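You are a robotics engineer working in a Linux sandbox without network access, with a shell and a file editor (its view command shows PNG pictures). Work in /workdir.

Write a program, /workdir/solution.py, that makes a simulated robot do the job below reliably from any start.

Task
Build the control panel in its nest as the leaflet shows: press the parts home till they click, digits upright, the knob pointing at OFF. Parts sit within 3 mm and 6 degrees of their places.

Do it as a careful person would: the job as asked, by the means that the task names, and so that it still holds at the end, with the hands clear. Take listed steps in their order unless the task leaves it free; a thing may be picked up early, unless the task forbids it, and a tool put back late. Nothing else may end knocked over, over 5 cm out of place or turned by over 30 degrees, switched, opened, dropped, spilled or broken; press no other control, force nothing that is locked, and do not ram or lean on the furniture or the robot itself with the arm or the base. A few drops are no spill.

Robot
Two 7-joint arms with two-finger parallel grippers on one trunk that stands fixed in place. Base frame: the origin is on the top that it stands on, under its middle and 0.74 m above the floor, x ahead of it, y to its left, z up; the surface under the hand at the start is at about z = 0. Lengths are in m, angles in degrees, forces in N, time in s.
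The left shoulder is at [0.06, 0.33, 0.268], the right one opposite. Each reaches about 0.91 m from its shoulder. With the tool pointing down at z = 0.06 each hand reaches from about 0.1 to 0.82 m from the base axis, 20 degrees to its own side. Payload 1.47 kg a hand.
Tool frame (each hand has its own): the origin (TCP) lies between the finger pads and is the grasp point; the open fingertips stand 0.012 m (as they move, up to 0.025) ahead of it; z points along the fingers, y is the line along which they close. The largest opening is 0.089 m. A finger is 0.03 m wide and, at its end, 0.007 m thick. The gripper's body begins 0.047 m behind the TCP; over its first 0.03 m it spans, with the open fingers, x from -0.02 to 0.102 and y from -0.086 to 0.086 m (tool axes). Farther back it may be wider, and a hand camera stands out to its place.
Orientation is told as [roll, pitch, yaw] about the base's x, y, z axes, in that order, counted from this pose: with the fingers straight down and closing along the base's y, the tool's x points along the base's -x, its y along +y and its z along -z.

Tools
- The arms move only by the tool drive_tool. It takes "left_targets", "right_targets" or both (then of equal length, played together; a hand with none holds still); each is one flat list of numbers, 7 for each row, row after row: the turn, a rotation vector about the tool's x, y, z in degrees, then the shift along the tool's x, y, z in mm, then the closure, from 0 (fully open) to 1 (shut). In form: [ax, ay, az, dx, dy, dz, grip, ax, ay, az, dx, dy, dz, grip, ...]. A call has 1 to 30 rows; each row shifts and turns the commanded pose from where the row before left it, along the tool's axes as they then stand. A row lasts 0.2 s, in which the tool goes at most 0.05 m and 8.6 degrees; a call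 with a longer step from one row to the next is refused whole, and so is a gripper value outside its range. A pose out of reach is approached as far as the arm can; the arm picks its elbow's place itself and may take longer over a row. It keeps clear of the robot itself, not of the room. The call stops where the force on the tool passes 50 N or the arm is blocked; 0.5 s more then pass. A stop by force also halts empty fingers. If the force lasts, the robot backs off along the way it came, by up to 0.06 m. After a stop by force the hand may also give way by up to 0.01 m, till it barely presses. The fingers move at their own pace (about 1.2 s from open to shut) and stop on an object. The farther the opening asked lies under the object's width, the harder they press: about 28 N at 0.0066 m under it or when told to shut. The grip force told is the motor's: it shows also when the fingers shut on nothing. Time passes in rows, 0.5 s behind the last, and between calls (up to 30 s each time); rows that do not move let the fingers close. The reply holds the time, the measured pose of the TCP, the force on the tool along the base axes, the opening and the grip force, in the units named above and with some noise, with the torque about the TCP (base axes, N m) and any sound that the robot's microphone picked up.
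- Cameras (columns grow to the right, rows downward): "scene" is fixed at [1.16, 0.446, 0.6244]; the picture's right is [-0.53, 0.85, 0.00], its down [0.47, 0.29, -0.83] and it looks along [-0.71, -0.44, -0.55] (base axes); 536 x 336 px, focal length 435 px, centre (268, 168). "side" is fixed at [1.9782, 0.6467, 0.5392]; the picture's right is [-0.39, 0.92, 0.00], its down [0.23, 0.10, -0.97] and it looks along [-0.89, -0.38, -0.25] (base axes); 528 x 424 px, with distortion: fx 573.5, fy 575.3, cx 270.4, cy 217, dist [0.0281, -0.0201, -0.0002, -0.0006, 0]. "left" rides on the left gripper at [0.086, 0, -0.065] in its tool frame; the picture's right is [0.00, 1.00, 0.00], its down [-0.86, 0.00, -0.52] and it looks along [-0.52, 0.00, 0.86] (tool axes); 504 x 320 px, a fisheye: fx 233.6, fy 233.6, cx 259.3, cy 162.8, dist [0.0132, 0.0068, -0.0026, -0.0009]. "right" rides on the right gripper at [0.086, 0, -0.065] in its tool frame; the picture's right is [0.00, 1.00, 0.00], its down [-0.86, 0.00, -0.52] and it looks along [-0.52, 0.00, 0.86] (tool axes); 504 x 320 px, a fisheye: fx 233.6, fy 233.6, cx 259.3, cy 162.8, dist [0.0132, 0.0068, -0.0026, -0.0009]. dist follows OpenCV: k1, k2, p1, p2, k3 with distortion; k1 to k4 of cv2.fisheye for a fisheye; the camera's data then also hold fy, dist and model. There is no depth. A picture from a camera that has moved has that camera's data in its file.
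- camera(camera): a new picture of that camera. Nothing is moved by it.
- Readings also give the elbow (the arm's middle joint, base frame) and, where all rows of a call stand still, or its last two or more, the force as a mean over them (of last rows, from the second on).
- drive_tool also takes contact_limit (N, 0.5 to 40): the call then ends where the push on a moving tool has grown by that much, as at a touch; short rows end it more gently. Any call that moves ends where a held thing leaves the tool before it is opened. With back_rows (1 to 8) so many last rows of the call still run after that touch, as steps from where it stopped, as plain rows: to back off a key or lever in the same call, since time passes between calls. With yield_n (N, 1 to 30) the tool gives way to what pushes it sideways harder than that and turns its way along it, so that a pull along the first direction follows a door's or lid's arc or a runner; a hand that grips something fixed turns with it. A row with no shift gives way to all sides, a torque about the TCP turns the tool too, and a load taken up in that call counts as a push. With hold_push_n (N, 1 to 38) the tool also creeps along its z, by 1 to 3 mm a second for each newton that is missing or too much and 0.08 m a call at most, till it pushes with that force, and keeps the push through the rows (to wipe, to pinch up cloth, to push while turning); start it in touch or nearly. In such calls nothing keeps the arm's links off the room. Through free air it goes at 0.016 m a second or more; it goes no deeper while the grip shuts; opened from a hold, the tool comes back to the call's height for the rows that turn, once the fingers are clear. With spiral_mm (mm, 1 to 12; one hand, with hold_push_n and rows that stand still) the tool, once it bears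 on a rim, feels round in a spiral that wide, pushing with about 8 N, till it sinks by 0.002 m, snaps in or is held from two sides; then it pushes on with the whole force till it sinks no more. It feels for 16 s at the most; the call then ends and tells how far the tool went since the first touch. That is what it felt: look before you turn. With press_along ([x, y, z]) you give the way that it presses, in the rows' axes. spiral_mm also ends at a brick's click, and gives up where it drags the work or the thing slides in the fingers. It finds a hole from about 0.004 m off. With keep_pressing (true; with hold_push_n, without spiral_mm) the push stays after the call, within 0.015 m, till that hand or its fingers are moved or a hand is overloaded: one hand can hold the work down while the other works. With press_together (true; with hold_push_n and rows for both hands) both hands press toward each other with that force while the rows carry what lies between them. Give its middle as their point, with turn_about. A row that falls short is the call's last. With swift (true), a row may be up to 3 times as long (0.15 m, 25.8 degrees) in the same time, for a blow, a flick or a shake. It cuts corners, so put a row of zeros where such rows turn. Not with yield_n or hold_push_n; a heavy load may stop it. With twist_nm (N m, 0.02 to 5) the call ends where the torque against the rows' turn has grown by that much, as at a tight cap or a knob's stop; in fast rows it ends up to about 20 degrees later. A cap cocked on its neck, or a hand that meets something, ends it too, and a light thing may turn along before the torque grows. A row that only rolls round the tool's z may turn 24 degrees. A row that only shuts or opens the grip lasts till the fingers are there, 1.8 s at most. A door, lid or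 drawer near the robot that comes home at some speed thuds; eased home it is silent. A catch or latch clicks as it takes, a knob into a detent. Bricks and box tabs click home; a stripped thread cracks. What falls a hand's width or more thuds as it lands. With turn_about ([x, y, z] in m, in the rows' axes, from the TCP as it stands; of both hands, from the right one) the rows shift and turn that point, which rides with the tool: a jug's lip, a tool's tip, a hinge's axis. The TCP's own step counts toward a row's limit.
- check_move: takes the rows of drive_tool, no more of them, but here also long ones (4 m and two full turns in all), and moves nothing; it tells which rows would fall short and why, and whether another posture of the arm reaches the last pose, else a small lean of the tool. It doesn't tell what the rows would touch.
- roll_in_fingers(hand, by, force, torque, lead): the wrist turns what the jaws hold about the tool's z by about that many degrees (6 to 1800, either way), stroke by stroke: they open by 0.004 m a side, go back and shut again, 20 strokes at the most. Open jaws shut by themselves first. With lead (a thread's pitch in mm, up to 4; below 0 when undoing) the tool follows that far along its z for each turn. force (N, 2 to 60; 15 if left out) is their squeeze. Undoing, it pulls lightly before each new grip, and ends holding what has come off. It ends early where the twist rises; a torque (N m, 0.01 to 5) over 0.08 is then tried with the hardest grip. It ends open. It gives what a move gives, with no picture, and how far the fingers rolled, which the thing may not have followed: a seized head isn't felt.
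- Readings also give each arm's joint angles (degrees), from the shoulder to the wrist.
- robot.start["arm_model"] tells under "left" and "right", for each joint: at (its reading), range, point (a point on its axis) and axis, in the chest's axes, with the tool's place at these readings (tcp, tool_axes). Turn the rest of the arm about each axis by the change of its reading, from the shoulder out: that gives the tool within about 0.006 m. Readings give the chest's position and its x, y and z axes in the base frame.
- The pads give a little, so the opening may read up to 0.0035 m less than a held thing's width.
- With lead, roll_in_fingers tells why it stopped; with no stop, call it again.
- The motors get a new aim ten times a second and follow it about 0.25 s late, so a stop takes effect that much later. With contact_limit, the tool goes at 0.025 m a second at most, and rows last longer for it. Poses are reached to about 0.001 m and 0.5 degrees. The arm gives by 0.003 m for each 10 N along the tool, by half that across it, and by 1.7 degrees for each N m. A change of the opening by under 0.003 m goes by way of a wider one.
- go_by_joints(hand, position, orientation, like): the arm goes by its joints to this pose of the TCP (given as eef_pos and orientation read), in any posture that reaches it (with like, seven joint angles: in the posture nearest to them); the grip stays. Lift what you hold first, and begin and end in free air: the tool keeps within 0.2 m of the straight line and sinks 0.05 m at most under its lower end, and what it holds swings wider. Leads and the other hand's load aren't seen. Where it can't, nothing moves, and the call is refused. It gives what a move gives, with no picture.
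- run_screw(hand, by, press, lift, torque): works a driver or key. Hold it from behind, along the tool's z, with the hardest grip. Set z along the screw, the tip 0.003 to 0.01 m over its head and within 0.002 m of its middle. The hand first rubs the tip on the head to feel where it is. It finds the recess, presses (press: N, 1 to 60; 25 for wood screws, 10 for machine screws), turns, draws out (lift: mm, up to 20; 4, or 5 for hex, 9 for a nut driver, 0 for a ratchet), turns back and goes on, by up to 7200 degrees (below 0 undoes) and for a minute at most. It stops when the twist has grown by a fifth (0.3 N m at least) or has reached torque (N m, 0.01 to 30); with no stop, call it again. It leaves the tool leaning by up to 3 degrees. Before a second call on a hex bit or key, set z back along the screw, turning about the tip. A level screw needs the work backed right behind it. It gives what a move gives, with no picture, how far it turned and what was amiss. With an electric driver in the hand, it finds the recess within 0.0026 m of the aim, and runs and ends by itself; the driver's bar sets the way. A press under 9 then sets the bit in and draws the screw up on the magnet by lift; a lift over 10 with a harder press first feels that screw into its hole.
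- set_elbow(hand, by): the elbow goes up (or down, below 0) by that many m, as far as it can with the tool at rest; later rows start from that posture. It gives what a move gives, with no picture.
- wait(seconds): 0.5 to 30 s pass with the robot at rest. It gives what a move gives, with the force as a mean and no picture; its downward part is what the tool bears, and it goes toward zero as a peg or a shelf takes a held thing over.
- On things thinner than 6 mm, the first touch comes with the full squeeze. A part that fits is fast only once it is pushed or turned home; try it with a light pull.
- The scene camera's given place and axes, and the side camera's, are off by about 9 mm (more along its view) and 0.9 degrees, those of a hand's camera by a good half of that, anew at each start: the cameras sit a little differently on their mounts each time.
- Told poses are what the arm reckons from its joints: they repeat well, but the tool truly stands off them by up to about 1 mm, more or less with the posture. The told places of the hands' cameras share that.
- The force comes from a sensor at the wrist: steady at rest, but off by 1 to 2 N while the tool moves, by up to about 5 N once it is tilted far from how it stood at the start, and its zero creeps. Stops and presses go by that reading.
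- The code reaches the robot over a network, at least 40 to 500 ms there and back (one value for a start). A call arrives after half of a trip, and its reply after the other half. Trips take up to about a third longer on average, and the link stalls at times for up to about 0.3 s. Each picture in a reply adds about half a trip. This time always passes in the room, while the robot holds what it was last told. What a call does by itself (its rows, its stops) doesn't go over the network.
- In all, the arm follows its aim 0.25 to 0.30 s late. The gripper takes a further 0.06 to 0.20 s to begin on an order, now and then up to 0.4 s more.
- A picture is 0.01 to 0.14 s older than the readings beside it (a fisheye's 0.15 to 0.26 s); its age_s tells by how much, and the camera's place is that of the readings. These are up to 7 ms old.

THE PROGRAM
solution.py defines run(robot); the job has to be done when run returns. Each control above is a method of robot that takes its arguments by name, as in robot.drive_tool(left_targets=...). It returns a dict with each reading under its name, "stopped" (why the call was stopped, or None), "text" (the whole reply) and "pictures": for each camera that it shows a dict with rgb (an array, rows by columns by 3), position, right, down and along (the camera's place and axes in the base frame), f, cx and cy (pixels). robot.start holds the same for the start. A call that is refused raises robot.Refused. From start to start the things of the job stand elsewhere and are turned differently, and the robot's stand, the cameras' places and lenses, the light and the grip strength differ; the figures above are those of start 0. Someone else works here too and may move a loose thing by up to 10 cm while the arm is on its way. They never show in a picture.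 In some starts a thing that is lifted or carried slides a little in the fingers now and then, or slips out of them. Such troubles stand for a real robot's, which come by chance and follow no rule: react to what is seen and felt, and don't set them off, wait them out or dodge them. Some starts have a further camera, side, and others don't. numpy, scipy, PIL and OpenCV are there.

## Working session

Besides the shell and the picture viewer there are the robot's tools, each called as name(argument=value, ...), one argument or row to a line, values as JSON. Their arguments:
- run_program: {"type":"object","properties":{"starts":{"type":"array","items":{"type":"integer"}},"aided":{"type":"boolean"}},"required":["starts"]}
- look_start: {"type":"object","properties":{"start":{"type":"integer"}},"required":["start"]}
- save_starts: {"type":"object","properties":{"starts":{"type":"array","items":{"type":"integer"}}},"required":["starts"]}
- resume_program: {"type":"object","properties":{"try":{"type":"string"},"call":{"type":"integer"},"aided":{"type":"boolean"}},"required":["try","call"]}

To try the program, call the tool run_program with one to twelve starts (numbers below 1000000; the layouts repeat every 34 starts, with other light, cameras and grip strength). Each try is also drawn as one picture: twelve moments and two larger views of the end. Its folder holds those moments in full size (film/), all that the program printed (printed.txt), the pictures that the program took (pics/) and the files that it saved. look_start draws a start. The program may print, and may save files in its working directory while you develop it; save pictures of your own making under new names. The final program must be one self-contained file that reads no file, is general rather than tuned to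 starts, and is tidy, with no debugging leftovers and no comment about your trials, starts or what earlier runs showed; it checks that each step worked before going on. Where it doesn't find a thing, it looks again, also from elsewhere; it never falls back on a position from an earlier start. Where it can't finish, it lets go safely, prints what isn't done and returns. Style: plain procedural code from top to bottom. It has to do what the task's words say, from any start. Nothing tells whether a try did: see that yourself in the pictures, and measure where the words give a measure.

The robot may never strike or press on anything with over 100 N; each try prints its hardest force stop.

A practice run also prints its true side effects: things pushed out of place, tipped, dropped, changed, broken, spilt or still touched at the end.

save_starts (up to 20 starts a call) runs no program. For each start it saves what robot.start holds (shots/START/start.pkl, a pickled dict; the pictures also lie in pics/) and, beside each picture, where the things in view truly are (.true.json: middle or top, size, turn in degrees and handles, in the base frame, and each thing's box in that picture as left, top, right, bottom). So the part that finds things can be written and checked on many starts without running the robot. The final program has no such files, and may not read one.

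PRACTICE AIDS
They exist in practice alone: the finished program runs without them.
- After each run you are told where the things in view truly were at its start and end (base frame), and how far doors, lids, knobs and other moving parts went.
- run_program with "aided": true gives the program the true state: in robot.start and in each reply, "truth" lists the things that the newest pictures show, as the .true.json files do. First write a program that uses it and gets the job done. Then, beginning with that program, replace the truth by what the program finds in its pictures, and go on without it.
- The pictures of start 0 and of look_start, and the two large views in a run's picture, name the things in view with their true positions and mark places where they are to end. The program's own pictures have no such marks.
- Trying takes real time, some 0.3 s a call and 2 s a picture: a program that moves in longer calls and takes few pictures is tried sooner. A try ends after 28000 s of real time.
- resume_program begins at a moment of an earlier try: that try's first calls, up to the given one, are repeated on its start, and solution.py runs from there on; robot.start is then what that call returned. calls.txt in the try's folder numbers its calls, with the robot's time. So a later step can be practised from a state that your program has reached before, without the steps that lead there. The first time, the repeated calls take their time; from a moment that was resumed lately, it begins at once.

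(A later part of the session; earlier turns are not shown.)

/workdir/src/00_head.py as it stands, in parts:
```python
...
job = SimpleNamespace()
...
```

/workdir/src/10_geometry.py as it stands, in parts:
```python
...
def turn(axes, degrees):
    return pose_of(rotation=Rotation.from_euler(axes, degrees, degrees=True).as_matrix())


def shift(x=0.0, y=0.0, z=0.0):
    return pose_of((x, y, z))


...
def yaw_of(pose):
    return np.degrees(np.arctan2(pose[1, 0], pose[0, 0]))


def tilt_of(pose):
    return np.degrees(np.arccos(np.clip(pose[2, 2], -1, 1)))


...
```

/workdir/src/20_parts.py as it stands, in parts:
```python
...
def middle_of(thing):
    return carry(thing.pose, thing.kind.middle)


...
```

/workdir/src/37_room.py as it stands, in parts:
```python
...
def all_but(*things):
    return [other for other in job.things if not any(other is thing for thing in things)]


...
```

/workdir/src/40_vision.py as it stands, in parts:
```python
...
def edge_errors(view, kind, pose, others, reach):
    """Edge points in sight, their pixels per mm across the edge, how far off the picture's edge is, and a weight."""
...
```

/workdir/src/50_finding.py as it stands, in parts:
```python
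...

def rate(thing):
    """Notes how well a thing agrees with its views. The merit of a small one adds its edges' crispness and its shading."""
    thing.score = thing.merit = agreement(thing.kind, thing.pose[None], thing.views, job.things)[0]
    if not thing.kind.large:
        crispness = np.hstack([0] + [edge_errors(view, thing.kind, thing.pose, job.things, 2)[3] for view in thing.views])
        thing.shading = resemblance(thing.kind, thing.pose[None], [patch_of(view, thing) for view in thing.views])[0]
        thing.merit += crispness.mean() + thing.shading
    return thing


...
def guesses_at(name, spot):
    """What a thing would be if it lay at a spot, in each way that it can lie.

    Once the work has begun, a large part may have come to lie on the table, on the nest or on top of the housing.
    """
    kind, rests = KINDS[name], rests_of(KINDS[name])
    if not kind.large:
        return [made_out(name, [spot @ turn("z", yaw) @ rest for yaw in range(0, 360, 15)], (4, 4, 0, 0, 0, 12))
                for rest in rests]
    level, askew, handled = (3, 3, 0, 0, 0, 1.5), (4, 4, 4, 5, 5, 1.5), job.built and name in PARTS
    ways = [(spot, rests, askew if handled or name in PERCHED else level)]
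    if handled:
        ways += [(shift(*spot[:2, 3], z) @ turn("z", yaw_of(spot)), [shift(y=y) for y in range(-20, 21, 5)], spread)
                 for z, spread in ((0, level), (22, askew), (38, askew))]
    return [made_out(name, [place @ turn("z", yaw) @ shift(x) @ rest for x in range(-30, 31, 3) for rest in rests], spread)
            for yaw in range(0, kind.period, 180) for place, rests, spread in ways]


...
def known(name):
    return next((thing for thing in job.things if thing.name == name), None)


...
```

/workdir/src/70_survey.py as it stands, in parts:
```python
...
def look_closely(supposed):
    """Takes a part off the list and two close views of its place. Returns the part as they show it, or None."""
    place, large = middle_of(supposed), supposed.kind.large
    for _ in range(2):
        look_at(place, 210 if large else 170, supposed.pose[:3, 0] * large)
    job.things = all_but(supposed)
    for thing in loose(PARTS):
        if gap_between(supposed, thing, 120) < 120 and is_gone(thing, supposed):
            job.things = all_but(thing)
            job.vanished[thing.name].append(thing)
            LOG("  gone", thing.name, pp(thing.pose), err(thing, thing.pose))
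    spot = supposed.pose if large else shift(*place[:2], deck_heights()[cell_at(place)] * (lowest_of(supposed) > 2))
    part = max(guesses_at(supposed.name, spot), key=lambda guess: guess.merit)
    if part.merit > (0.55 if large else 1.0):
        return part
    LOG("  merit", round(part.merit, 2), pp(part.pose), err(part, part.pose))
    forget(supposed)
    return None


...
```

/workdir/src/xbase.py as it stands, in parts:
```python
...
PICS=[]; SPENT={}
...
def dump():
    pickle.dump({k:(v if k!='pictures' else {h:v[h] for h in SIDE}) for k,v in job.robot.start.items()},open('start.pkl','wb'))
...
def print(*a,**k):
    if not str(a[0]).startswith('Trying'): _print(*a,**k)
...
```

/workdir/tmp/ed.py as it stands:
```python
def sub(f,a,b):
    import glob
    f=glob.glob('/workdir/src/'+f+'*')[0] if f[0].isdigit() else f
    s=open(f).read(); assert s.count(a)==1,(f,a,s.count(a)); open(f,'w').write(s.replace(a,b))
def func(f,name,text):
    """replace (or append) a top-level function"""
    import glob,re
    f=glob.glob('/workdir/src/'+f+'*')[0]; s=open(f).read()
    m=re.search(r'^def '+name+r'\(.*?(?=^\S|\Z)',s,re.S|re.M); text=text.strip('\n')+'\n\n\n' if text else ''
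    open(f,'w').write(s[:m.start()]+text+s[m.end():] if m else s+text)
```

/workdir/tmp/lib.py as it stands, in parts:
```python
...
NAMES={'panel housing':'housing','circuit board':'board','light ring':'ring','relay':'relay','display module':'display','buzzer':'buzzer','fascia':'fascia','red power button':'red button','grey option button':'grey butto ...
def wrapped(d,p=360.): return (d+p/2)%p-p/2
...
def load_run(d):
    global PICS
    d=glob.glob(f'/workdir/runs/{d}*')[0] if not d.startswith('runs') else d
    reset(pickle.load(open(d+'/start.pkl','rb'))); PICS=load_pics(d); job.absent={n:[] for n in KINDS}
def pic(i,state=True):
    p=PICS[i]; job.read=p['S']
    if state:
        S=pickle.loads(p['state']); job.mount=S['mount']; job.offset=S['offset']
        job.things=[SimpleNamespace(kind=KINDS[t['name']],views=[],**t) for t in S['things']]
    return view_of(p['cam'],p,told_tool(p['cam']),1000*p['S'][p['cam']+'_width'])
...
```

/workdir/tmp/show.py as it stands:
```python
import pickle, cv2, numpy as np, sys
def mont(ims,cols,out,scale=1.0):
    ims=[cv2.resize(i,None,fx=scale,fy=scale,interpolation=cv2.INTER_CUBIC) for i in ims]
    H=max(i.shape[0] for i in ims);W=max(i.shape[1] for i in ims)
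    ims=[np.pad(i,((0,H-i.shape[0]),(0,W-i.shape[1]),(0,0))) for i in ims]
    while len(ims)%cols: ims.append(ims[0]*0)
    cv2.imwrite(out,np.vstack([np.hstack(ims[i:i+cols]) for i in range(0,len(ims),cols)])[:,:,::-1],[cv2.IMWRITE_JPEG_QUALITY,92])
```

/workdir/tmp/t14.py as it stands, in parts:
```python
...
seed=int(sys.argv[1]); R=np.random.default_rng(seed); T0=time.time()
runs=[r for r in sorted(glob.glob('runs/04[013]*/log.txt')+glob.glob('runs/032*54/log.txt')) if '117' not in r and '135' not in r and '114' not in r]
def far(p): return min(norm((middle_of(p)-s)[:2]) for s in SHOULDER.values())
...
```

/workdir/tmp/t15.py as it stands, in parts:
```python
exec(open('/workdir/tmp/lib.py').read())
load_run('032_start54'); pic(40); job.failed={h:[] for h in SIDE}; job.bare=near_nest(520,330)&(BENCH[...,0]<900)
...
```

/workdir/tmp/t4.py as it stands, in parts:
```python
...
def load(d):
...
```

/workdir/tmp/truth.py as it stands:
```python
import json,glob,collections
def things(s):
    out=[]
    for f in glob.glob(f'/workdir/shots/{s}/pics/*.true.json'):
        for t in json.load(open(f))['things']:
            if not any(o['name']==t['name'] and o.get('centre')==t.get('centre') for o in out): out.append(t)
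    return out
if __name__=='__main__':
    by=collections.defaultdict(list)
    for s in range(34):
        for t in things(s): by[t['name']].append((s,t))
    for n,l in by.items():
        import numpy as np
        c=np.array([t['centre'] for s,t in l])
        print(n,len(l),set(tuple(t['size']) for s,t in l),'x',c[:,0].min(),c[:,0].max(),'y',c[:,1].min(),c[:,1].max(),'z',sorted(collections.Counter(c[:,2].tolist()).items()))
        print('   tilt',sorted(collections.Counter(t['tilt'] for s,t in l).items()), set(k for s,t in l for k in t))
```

```bash
cd /workdir; for s in 224 119 110; do echo == $s; grep -E -A6 "SWEEP" runs/045_start$s/log.txt | cut -c1-200; grep -B3 HITCH runs/045_start$s/log.txt | cut -c1-160; done; grep -E " [A-Z]{4}" runs/045_start110/log.txt | cut -c1-110 | tail -22; grep -h "leant" runs/045*/trace.txt
```

```text
== 224
169/33 MOVE buzzer right [874.2 -124.6 31.3] yaw 22.1 tilt 135.0 -> [370.6 102. 31.3] yaw 180.0 tilt 135.0
173/34  hover [-0.5 -0.1 -0. 0. -0. -0. ] [0.76] | true [0.4 -0.3 0.5] tilt 0/0
178/34  grip [-0.6 -0.7 0.1 -0. -0.1 -0.2] -7.4
180/34 HITCH the fingers did not close on the buzzer
== 119
232/40 SWEEP relay left [815.3 172.6 2. ] yaw -32.5 tilt 0.0 [810.7 175.6 33.7] yaw -32.5 tilt 165.0 -> [783.1 122. 2. ] yaw -32.5 tilt 0.0
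240/41  hover [-0.2 0.5 0.3 0.1 0. -0.2] [0.91] | true [0.5 0.3 -3.3] tilt 0/0 yaw 0
245/41  grip [0.3 -0.1 0.2 0.3 0.3 0.2] 0.1
250/42  in hand [0. 0.4 -0.1 -0. 0.1 0. ] [0.75] | true [0.5 0.5 -3.6] tilt 1/0 yaw -0
256/42  swept [-29.7 -47.1 0.2 -0.2 0.5 0.2] [-32.2 -50.6 0. 0. 0. 0. ] [0.2, -0.2, -0.5]
263/44  in hand [-0.1 0. -0. -0. -0.1 -0.1] [0.75] | true [-0.1 -0.3 -3.9] tilt 1/1 yaw -0
265/44  laid [-0.5 -0.1 0.5 0.1 0.2 -0.2] [0.1, 0.1, 0.1]
276/46 MOVE relay left [802.6 241.2 31. ] yaw 138.9 tilt 165.0 -> [389.6 158.8 31. ] yaw -30.0 tilt 165.0
282/47  hover [0.6 0.1 -0. -0. -0. -0.5] [0.73] | true [-0.1 1. 0.5] tilt 0/0 yaw -0
286/47  grip [-0.1 -0.7 -0.1 0.1 0.6 -0.1] -7.5
288/47 HITCH the fingers did not close on the relay
== 110
412/64 SWEEP relay left [879.1 26.9 2. ] yaw -62.3 tilt 0.0 [856.6 69.7 32.9] yaw -62.3 tilt 120.0 -> [790.6 -19.6 2. ] yaw -62.3 tilt 0.0
423/65  hover [0.2 -0.1 -0. 0.6 -0.3 0.2] [0.89] | true [-0.5 0.5 -3. ] tilt 0/1 yaw -0
428/65  grip [-0.2 -0.2 0.3 0.2 -0.2 -0.3] 0.0
439/66  in hand [-0.1 0.2 0.1 0.1 -0.3 -0. ] [0.84] | true [0.2 0.1 -4.1] tilt 1/0 yaw -0
445/66  swept [-84.2 -44.2 -0.4 -0.1 0.1 -0. ] [-88.5 -46.5 0. 0. 0. 0. ] [0.6, 0.3, -0.9]
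459/68  in hand [-0.2 -0.1 0.1 0. -0.1 0.3] [0.85] | true [0. 0.2 -2.3] tilt 1/0 yaw -0
461/68  laid [-0.4 -0.4 -0.4 0.2 0.3 0.2] [0.9, 0.6, 0.8]
121/24 BOARD [601.3 -178.9 6.9] yaw 22.0 tilt 3.9 0.74 0.72 241 | true [-1.3 5.5 1.6] tilt 24/4 yaw -0
127/25  hover [0.3 -0.3 -0. 0.3 -0.1 -0.2] [0.61] | true [-1.5 5.9 1.7] tilt 24/4 yaw 0
132/25  grip [0.8 -0.3 15.2 -0.1 -0.1 0.1] 16.0
134/25 HITCH the fingers did not close on the board
79/17 STOCK tray[179 15]0:1.98 board[602 -179]2:1.68 fasci[315 -217]15:1.96 housi[525 206]1:1.66 rack[306 -170
87/19 HOUSING [524.6 206.8 -0. ] yaw 97.8 tilt 0.0 0.69 0.69 171 | true [0.4 0.2 0. ] tilt 0/0 yaw 0
121/24 BOARD [601.3 -178.9 6.9] yaw 22.0 tilt 3.9 0.74 0.72 241 | true [-1.3 5.5 1.6] tilt 24/4 yaw -0
134/25 HITCH the fingers did not close on the board
142/27 BOARD [598.3 -170.8 6.7] yaw 22.3 tilt 17.6 0.77 0.75 273 | true [-0.1 -1. 0.7] tilt 18/18 yaw -0
195/34 STOCK tray[179 15]0:1.98 fasci[315 -217]15:1.96 red b[268 119]0:3.19 green[163 -54]0:3.10 ring[693 197]
208/36 BUZZER [607.3 76.4 0. ] yaw -134.6 tilt 0.0 0.72 2.02 367 | true [0.7 0.6 0.5] tilt 0/0
247/41 RELAY [889.5 -97.6 -0. ] yaw 86.6 tilt 0.0 0.67 2.18 427 | true [0.5 -0.4 0.5] tilt 0/0 yaw 1
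272/45 FASCIA [317. -216.3 6.5] yaw 108.4 tilt 14.7 0.88 0.86 467 | true [1.2 0. -3.2] tilt 15/15 yaw -0
272/45 MOVE fascia left [310.1 -218.6 34.1] yaw -71.6 tilt 165.3 -> [390. 237. 22.5] yaw -30.0 tilt 180.0
306/49 RELAY [637.2 119.8 0. ] yaw 88.5 tilt 0.0 0.69 2.09 521 | true [0.8 1.2 0.5] tilt 0/0 yaw 1
348/54 RELAY [889.4 -97.6 -0. ] yaw 87.9 tilt 0.0 0.61 2.08 586 | true [0.6 -0.4 0.5] tilt 0/0 yaw 0
365/58 DISPLAY [753. 14. -0.] yaw -103.3 tilt 0.0 0.54 1.68 614 | true [-0. -0. 0.] tilt 0/0 yaw 0
365/58 MOVE display left [747.1 15.4 32.5] yaw -13.3 tilt 165.0 -> [489. 68.9 32.5] yaw 90.0 tilt 165.0
404/62 RELAY [889.5 -97.6 -0. ] yaw 87.9 tilt 0.0 0.57 1.99 678 | true [0.5 -0.4 0.5] tilt 0/0 yaw 0
412/64 SWEEP relay left [879.1 26.9 2. ] yaw -62.3 tilt 0.0 [856.6 69.7 32.9] yaw -62.3 tilt 120.0 -> [790.6 -
477/70 RELAY [813.7 -144.8 -0. ] yaw -63.9 tilt 0.0 0.61 2.12 794 | true [0.3 -0.2 0.5] tilt 0/0 yaw 2
477/70 MOVE relay right [807.9 -147.7 31. ] yaw 26.1 tilt 165.0 -> [426.2 51.4 31. ] yaw 120.0 tilt 165.0
509/74 RELAY [421.9 55.4 0. ] yaw -151.6 tilt 0.0 0.69 2.14 843 | true [1.1 0.6 0.5] tilt 0/0 yaw 2
```

```bash
cd /workdir; cat > tmp/e.py <<'E'
from ed import *
sub('50','''    if handled:
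        ways += [(shift(*spot[:2, 3], z) @ turn("z", yaw_of(spot)), [shift(y=y) for y in range(-20, 21, 5)], spread)
                 for z, spread in ((0, level), (22, askew), (38, askew))]
''','''    if handled:
        asides = [shift(y=y) for y in range(-20, 21, 5)]
        ways += [(shift(*spot[:2, 3], z) @ turn("xz", (roll, yaw_of(spot))), asides, askew if z else level)
                 for z, roll in ((0, 0), (10, -20), (10, 20), (22, 0), (38, 0))]
''')
sub('50','''on the table, on the nest or on top of the housing.''','''on the table, aslant, on the nest or on the housing.''')
E
PYTHONPATH=tmp python tmp/e.py
cat > tmp/t16.py <<'E'
exec(open('tmp/lib.py').read()); import re
def look_at(*a,**k): pass
def LOG(*a): pass
runs=sorted(glob.glob('runs/045*110')+glob.glob('runs/040*')+glob.glob('runs/032*'))[::-1][int(sys.argv[1])::2]
for run in runs:
    load_run(run); o=''
    for l in open(run+'/log.txt'):
        if (m:=re.match(r'\d+/(\d+) (BOARD|FASCIA|HOUSING) \[',l)):
            k=int(m[1]); name=m[2].lower(); job.views=[pic(i) for i in (k-2,k-1)]; job.built=[known('nest')]+[x for x in job.things if x.seated and x.kind.large]
            T=[t for i in (k-2,k-1) for t in PICS[i]['truth'] if NAMES.get(t['name'])==name][0]
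            t0=time.time(); p=look_closely(known(name))
            if not p: o+=f" {name} NONE"; continue
            e=1000*np.array(T['centre'])-middle_of(p)+(0,0,3*(name=='fascia'))
            o+=f" {name[:3]} {norm(e):.1f}mm {T['tilt']}/{tilt_of(p.pose):.0f} y{wrapped(T['yaw']-yaw_of(p.pose),p.kind.period):.0f};"
    print(run[5:].replace('_start',':'),o,round(time.time()-t0),flush=True)
E
(python tmp/t16.py 0 > tmp/o1.txt 2>&1 &  python tmp/t16.py 1 > tmp/o2.txt 2>&1; wait); cat tmp/o1.txt tmp/o2.txt | cut -c1-200
```

```text
045:110  hou 0.7mm 0/0 y0; boa 1.7mm 24/23 y-0; boa 1.4mm 18/19 y-0; fas 1.2mm 15/15 y-0; 7
040:68  hou 0.9mm 0/0 y-0; boa 2.0mm 3/4 y-0; fas 1.2mm 4/4 y0; 8
040:65  fas 1.2mm 8/8 y0; hou 0.7mm 0/0 y0; boa 0.9mm 0/0 y0; fas 0.2mm 0/0 y-0; fas 0.4mm 0/0 y-0; 3
040:63  hou 0.8mm 0/0 y-0; hou 0.5mm 0/0 y-0; boa 0.6mm 4/4 y0; fas 1.3mm 0/1 y-0; 8
040:47  hou 4.4mm 0/0 y-0; boa 1.2mm 0/1 y-0; fas 0.8mm 12/12 y-0; 8
032:73  fas 0.5mm 3/3 y-0; boa 0.4mm 0/0 y-0; hou 0.2mm 0/0 y-0; boa 2.2mm 0/7 y-1; fas 0.7mm 0/0 y0; fas 0.7mm 0/0 y-0; 5
032:61  hou 1.3mm 0/0 y0; boa 2.1mm 0/5 y0; fas 0.3mm 0/0 y0; 10
032:58  boa 0.4mm 13/13 y0; hou 0.8mm 0/0 y-0; boa 0.9mm 0/0 y0; fas 0.9mm 16/15 y0; 9
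032:56  hou 0.4mm 0/0 y0; boa 4.8mm 0/14 y-0; fas 1.1mm 0/0 y-0; 8
032:52  hou 0.7mm 0/0 y0; boa 1.1mm 15/15 y0; fas 1.1mm 0/0 y-0; fas 0.9mm 0/0 y0; 5
040:91  boa 1.7mm 4/7 y-0; hou 0.2mm 0/0 y-0; boa 2.1mm 0/5 y0; fas 1.2mm 13/13 y0; 7
040:66  hou 0.5mm 0/0 y-0; boa 2.2mm 3/8 y1; boa 0.8mm 0/0 y0; fas 0.7mm 0/0 y0; 7
040:64  boa 3.2mm 4/5 y-0; hou 0.5mm 0/0 y0; boa 0.9mm 0/0 y-0; fas 0.5mm 0/0 y0; 9
040:62  boa 1.8mm 0/4 y-0; hou 0.7mm 0/0 y-0; boa 0.6mm 0/0 y0; fas 0.8mm 4/4 y-1; fas 1.2mm 0/1 y-0; fas 1.0mm 0/0 y-0; fas 1.3mm 0/3 y-0; fas 1.1mm 0/0 y-0; fas 0.6mm 0/0 y-0; 8
040:43  boa 1.1mm 0/1 y-0; hou 1.0mm 0/0 y0; boa 0.7mm 0/0 y0; boa 0.7mm 0/0 y-0; fas 0.3mm 4/3 y0; 10
032:70  boa 1.6mm 0/2 y-0; hou 0.6mm 0/0 y-0; boa 0.5mm 0/0 y-0; boa 2.9mm 0/10 y-0; fas 0.2mm 0/0 y-0; 9
032:59  hou 0.5mm 0/0 y0; boa 0.6mm 2/2 y-0; fas 0.5mm 3/3 y0; 10
032:57  boa 3.0mm 4/14 y-1; hou 2.8mm 0/0 y-0; boa 3.9mm 0/11 y-0; fas 257.3mm 13/20 y-20; fas 246.9mm 13/19 y160; fas 257.5mm 13/18 y-18; fas 228.7mm 13/17 y-18; 5
032:54  hou 0.4mm 0/0 y0; boa 1.8mm 3/7 y0; boa 0.1mm 3/3 y-0; fas 0.7mm 0/0 y-0; 9
```

```bash
cd /workdir; sed -e "s/^def LOG.*/&\nimport inspect; _s=open('src\/50_finding.py').read(); exec(_s.replace('(10, -20), (10, 20), ',''))/" -e 's/BOARD|FASCIA|HOUSING/BOARD/' tmp/t16.py > tmp/t17.py; (python tmp/t17.py 0 > tmp/o1.txt 2>&1 &  python tmp/t17.py 1 > tmp/o2.txt 2>&1; wait); cat tmp/o1.txt tmp/o2.txt | cut -c1-200; grep -h -A3 "BOARD" runs/032_start{56,70,57}/log.txt | cut -c1-140 | grep -v MOVE
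```

```text
045:110  boa 7.0mm 24/4 y-0; boa 8.5mm 18/0 y-1; 5
040:68  boa 1.4mm 3/3 y-0; 5
040:65  boa 0.8mm 0/0 y0; 5
040:63  boa 0.8mm 4/4 y0; 5
040:47  boa 0.8mm 0/0 y-0; 6
032:73  boa 0.4mm 0/0 y-0; boa 0.9mm 0/0 y-0; 5
032:61  boa 1.4mm 0/0 y0; 5
032:58  boa 0.4mm 13/13 y0; boa 0.9mm 0/0 y0; 4
032:56  boa 0.4mm 0/2 y-0; 5
032:52  boa 1.1mm 15/15 y0; 5
040:91  boa 1.2mm 4/4 y-0; boa 0.5mm 0/0 y0; 5
040:66  boa 0.5mm 3/3 y0; boa 0.8mm 0/0 y0; 6
040:64  boa 0.4mm 4/4 y-0; boa 0.9mm 0/0 y-0; 3
040:62  boa 2.1mm 0/4 y-0; boa 0.6mm 0/0 y0; 6
040:43  boa 1.0mm 0/1 y-0; boa 1.5mm 0/3 y0; boa 0.6mm 0/0 y-0; 4
032:70  boa 2.0mm 0/3 y-0; boa 2.2mm 0/7 y-0; boa 1.2mm 0/0 y-0; 4
032:59  boa 0.8mm 2/1 y-0; 5
032:57  boa 3.0mm 4/5 y-0; boa 1.4mm 0/3 y-0; 4
032:54  boa 3.0mm 3/1 y0; boa 0.8mm 3/2 y-0; 4
122/24 BOARD [678.6 -223. 11.8] yaw -174.8 tilt 0.3 0.7 0.7 256 | true [0.4 -0.8 0.7] tilt 0/0 yaw -0
127/25  hover [0.5 -0.9 0.1 -0.3 0.1 0.1] [0.77] | true [-0.1 -0. 0.6] tilt 0/0 yaw -0
132/25  grip [-0. -0.2 -0.2 -0.4 0.1 0.3] 0.0
136/26  in hand [-0.3 0.1 -0.2 0.1 0.1 -0. ] [0.79] | true [-0.2 0. -0. ] tilt 0/0 yaw 0
--
89/19 BOARD [470.4 -54.8 11.3] yaw -92.8 tilt 0.6 0.71 0.71 189 | true [-0.6 -0.2 1.2] tilt 0/1 yaw -0
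93/20  hover [-0.4 0.1 0.5 -0. -0.7 0.1] [0.68] | true [-0. -0.3 0.7] tilt 0/0 yaw -0
96/20  grip [0.2 0.1 -0.2 0.2 -0.1 -0.1] 0.1
--
144/28 BOARD [391.1 315. -0.8] yaw 15.2 tilt 0.2 0.76 0.76 290 | true [-0. -0. 1.3] tilt 0/0 yaw -0
149/29  hover [-0.2 0. 0.7 0.7 0.1 0. ] [0.8] | true [0.1 0.2 0.6] tilt 0/0 yaw -0
154/29  grip [-0.7 0.1 0.1 -0.1 0.1 -0.1] 0.1
156/29 HITCH the board slipped out of the fingers
--
190/35 BOARD [381. 310.5 -2. ] yaw 15.4 tilt 0.7 0.76 0.76 370 | true [-1. 0.2 2.5] tilt 0/1 yaw -0
195/36  hover [-0.5 0.3 1.8 1.2 0.2 0.1] [0.79] | true [-0.5 0.4 0.8] tilt 0/1 yaw -0
199/36  grip [0.2 0.4 0.3 -0.2 0.1 0. ] 0.1
205/37  in hand [-0.1 -0.1 -0.5 0.1 -0. -0. ] [0.76] | true [-0.3 -0.7 -0.2] tilt 1/0 yaw 0
--
91/19 BOARD [526.5 -220.6 11.5] yaw -90.4 tilt 3.9 0.72 0.72 196 | true [-1.6 -1. -1. ] tilt 4/4 yaw -1
95/20  hover [0.4 -0.6 0.4 -0.1 -0.6 0.1] [0.7] | true [-1.7 -0.5 -1.4] tilt 4/4 yaw -1
100/20  grip [0.5 -0. 0.7 -0.2 0.3 -0. ] 0.0
--
164/28 BOARD [439.3 247.8 -0.9] yaw 165.4 tilt 0.2 0.71 0.71 334 | true [-0.4 0.2 1.4] tilt 0/0 yaw -0
173/29  hover [0.3 1. 1.3 -1. 0. -0. ] [0.8] | true [-0.8 -1.1 0.1] tilt 0/1 yaw -0
178/29  grip [-0.1 -0.6 0.4 -0. -0.1 0. ] 0.0
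185/30  in hand [-0.2 -0. -0.7 0.2 -0.7 0.1] [0.75] | true [-0.3 -1.2 -1.2] tilt 1/1 yaw -0
```

```bash
cd /workdir; cat > tmp/t18.py <<'E'
exec(open('tmp/lib.py').read()); import re
runs=sorted(glob.glob('runs/045*')+glob.glob('runs/040*')+glob.glob('runs/032*')+glob.glob('runs/029*'))[::-1][int(sys.argv[1])::2]; O=[]
for run in runs:
    load_run(run)
    for l in open(run+'/log.txt'):
        if (m:=re.match(r'\d+/(\d+) (BOARD) \[',l)):
            k=int(m[1]); name=m[2].lower(); job.views=[pic(i) for i in (k-2,k-1)]; job.built=[known('nest')]+[x for x in job.things if x.seated and x.kind.large]
            T=[t for i in (k-2,k-1) for t in PICS[i]['truth'] if NAMES.get(t['name'])==name][0]
            s=known(name); job.things=all_but(s); G=[]
            for p in guesses_at(name,s.pose):
                c=np.hstack([0]+[edge_errors(v,p.kind,p.pose,job.things,2)[3] for v in p.views]).mean()
                G.append((p.merit,c,tilt_of(p.pose),abs(tilt_of(p.pose)-T['tilt']),norm(1000*np.array(T['centre'])-middle_of(p)),abs(wrapped(T['yaw']-yaw_of(p.pose)))))
            O.append((run[5:],np.array(G)))
pickle.dump(O,open(f'tmp/g{sys.argv[1]}.pkl','wb'))
E
(python tmp/t18.py 0 &  python tmp/t18.py 1; wait); python - <<'E'
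import pickle,numpy as np
O=pickle.load(open('/workdir/tmp/g0.pkl','rb'))+pickle.load(open('/workdir/tmp/g1.pkl','rb')); print(len(O))
for wc in (0,0.5,1,2):
  for wt in (0,0.001,0.002,0.003):
    B=np.array([G[(G[:,0]+wc*G[:,1]-wt*G[:,2]).argmax()] for _,G in O])
    print(wc,wt,'tilt',np.sort(B[:,3])[::-1][:7].round(),'mean',B[:,3].mean().round(2),'pos',np.sort(B[:,4])[::-1][:4].round(1),'yaw',B[:,5].max().round(), 'crisp',B[:,1].min().round(2),B[:,1].mean().round(2))
E
```

```text
47
0 0 tilt [15. 14. 13. 11.  9.  8.  8.] mean 3.21 pos [5.9 5.5 5.4 4.5] yaw 1.0 crisp 0.33 0.52
0 0.001 tilt [14. 11.  8.  7.  6.  6.  6.] mean 2.23 pos [5.4 4.5 4.4 4. ] yaw 1.0 crisp 0.35 0.53
0 0.002 tilt [21. 14. 11.  6.  6.  6.  6.] mean 2.04 pos [7.8 5.4 4.5 4. ] yaw 1.0 crisp 0.35 0.55
0 0.003 tilt [21. 11.  6.  6.  6.  4.  4.] mean 1.68 pos [7.8 7.6 4.5 4. ] yaw 1.0 crisp 0.35 0.55
0.5 0 tilt [3. 2. 2. 2. 2. 1. 1.] mean 0.45 pos [4.  2.4 2.  1.7] yaw 1.0 crisp 0.43 0.58
0.5 0.001 tilt [3. 2. 2. 2. 1. 1. 1.] mean 0.42 pos [4.  2.4 2.  1.7] yaw 1.0 crisp 0.43 0.58
0.5 0.002 tilt [3. 2. 2. 2. 1. 1. 1.] mean 0.42 pos [4.  2.4 2.  1.7] yaw 1.0 crisp 0.43 0.58
0.5 0.003 tilt [3. 2. 2. 2. 1. 1. 1.] mean 0.42 pos [4.  2.4 2.  1.7] yaw 1.0 crisp 0.43 0.58
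1 0 tilt [3. 2. 2. 1. 1. 1. 1.] mean 0.38 pos [4.  3.1 2.  1.7] yaw 1.0 crisp 0.43 0.58
1 0.001 tilt [3. 2. 2. 1. 1. 1. 1.] mean 0.38 pos [4.  3.1 2.  1.7] yaw 1.0 crisp 0.43 0.58
1 0.002 tilt [3. 2. 2. 1. 1. 1. 1.] mean 0.38 pos [4.  3.1 2.  1.7] yaw 1.0 crisp 0.43 0.58
1 0.003 tilt [3. 2. 2. 1. 1. 1. 1.] mean 0.38 pos [4.  3.1 2.  1.7] yaw 1.0 crisp 0.43 0.58
2 0 tilt [3. 2. 2. 1. 1. 1. 1.] mean 0.41 pos [4.  3.1 2.  1.9] yaw 1.0 crisp 0.43 0.58
2 0.001 tilt [3. 2. 2. 1. 1. 1. 1.] mean 0.41 pos [4.  3.1 2.  1.9] yaw 1.0 crisp 0.43 0.58
2 0.002 tilt [3. 2. 2. 1. 1. 1. 1.] mean 0.41 pos [4.  3.1 2.  1.9] yaw 1.0 crisp 0.43 0.58
2 0.003 tilt [2. 2. 1. 1. 1. 1. 1.] mean 0.35 pos [3.1 2.5 2.  1.9] yaw 1.0 crisp 0.45 0.58
```

```bash
cd /workdir; cat > tmp/e.py <<'E'
from ed import *
sub('50','''def rate(thing):''','''def crispness_of(thing):
    """How closely a thing's edges lie on those of its views (0 to 1)."""
    return np.hstack([0] + [edge_errors(view, thing.kind, thing.pose, job.things, 2)[3] for view in thing.views]).mean()


def rate(thing):''')
sub('50','''        crispness = np.hstack([0] + [edge_errors(view, thing.kind, thing.pose, job.things, 2)[3] for view in thing.views])
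''','')
sub('50','crispness.mean() + thing.shading','crispness_of(thing) + thing.shading')
sub('70','spot), key=lambda guess: guess.merit)','spot), key=lambda guess: guess.merit + (large and crispness_of(guess)))')
E
PYTHONPATH=tmp python tmp/e.py
(python tmp/t16.py 0 > tmp/o1.txt 2>&1 &  python tmp/t16.py 1 > tmp/o2.txt 2>&1; wait); cat tmp/o1.txt tmp/o2.txt | cut -c1-200; sed -i '/^# seated/,$d' tmp/t12.py; python tmp/t12.py
```

```text
045:110  hou 0.7mm 0/0 y0; boa 1.7mm 24/23 y-0; boa 1.4mm 18/19 y-0; fas 1.2mm 15/15 y-0; 6
040:68  hou 0.9mm 0/0 y-0; boa 1.5mm 3/3 y-0; fas 1.2mm 4/4 y0; 7
040:65  fas 1.2mm 8/8 y0; hou 0.7mm 0/0 y0; boa 0.9mm 0/0 y0; fas 0.2mm 0/0 y-0; fas 0.4mm 0/0 y-0; 2
040:63  hou 0.8mm 0/0 y-0; hou 0.5mm 0/0 y-0; boa 1.6mm 4/4 y0; fas 1.1mm 0/1 y-0; 6
040:47  hou 2.0mm 0/1 y-0; boa 1.0mm 0/1 y-0; fas 0.8mm 12/12 y-0; 6
032:73  fas 0.5mm 3/3 y-0; boa 0.4mm 0/0 y-0; hou 0.2mm 0/0 y-0; boa 0.9mm 0/0 y-0; fas 0.8mm 0/0 y0; fas 0.8mm 0/0 y-0; 4
032:61  hou 1.3mm 0/0 y0; boa 1.2mm 0/1 y0; fas 0.3mm 0/0 y0; 7
032:58  boa 0.4mm 13/13 y0; hou 0.8mm 0/0 y-0; boa 0.9mm 0/0 y0; fas 1.0mm 16/15 y0; 6
032:56  hou 0.4mm 0/0 y0; boa 1.4mm 0/0 y-0; fas 1.1mm 0/1 y0; 6
032:52  hou 0.7mm 0/0 y0; boa 1.0mm 15/15 y0; fas 1.2mm 0/0 y-0; fas 0.9mm 0/0 y0; 4
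040:91  boa 0.8mm 4/4 y-0; hou 1.0mm 0/1 y-0; boa 0.5mm 0/0 y0; fas 1.2mm 13/13 y0; 6
040:66  hou 0.5mm 0/0 y-0; boa 0.5mm 3/3 y-0; boa 0.8mm 0/0 y0; fas 0.7mm 0/0 y0; 6
040:64  boa 1.4mm 4/3 y-0; hou 0.5mm 0/0 y0; boa 0.9mm 0/0 y-0; fas 0.5mm 0/0 y0; 7
040:62  boa 1.0mm 0/0 y-0; hou 0.7mm 0/0 y-0; boa 0.6mm 0/0 y0; fas 0.7mm 4/4 y-1; fas 1.2mm 0/1 y-0; fas 1.0mm 0/0 y-0; fas 1.3mm 0/3 y-0; fas 1.1mm 0/0 y-0; fas 0.8mm 0/0 y-0; 6
040:43  boa 1.2mm 0/1 y-0; hou 1.5mm 0/1 y0; boa 0.7mm 0/0 y0; boa 0.7mm 0/0 y-0; fas 0.3mm 4/3 y0; 7
032:70  boa 1.6mm 0/2 y-0; hou 2.2mm 0/1 y0; boa 0.5mm 0/0 y-0; boa 2.6mm 0/0 y-0; fas 0.6mm 0/0 y-0; 7
032:59  hou 0.5mm 0/0 y0; boa 0.6mm 2/2 y-0; fas 0.5mm 3/3 y0; 7
032:57  boa 1.8mm 4/4 y-1; hou 1.6mm 0/16 y-1; boa 2.0mm 0/1 y-0; fas 271.4mm 13/19 y-18; fas 236.2mm 13/18 y-17; fas 257.5mm 13/18 y-18; fas 228.7mm 13/17 y-18; 3
032:54  hou 0.4mm 0/0 y0; boa 1.2mm 3/3 y0; boa 0.1mm 3/3 y-0; fas 0.7mm 0/0 y-0; 6
[47, 48] [470.  -52.1  24.6] yaw 1.6 tilt 19.3 1.64 0.73 11.88704228401184
    ('[470.5 -51.6  24.5] yaw 1.4 tilt 17.5', array([469.98, -47.08,  38.77]), np.float64(0.67))
[47, 48, 49, 50, 51] [469.6 -51.2  23.7] yaw 1.5 tilt 16.4 1.64 0.73 27.581400156021118
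    ('[469.9 -51.7  24.6] yaw 1.4 tilt 17.6', array([469.36, -47.21,  38.87]), np.float64(0.66))
[73, 74] [450.2 -47.8  25.2] yaw 1.4 tilt 8.7 1.54 0.63 12.302839994430542
    ('[470.1 -51.8  25.2] yaw 1.4 tilt 17.9', array([469.56, -47.26,  39.46]), np.float64(0.66))
```

```bash
cd /workdir && ls src runs | tail -80 && wc -l src/*
```

```text
031_start54
032_start52
032_start54
032_start56
032_start57
032_start58
032_start59
032_start61
032_start70
032_start73
033_start54
034_start54
035_start54
036_start54
037_start54
038_start54
039_start54
040_start43
040_start47
040_start62
040_start63
040_start64
040_start65
040_start66
040_start68
040_start91
041_start110
041_start112
041_start113
041_start116
041_start117
041_start118
041_start123
041_start128
041_start135
042_start1
042_start12
042_start13
042_start2
042_start3
042_start4
042_start5
042_start6
042_start7
043_start103
043_start105
043_start106
043_start108
043_start109
043_start114
043_start119
043_start151
043_start169
044_start204
044_start206
044_start209
044_start213
044_start216
044_start217
044_start222
044_start223
044_start224
045_start110
045_start119
045_start224

src:
00_head.py
10_geometry.py
20_parts.py
30_arms.py
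35_gripper.py
37_room.py
40_vision.py
50_finding.py
60_moves.py
70_survey.py
75_grips.py
80_handling.py
xbase.py
   20 src/00_head.py
  138 src/10_geometry.py
  101 src/20_parts.py
   73 src/30_arms.py
   19 src/35_gripper.py
   70 src/37_room.py
  227 src/40_vision.py
  207 src/50_finding.py
  181 src/60_moves.py
  186 src/70_survey.py
  200 src/75_grips.py
  301 src/80_handling.py
   56 src/xbase.py
 1779 total
```

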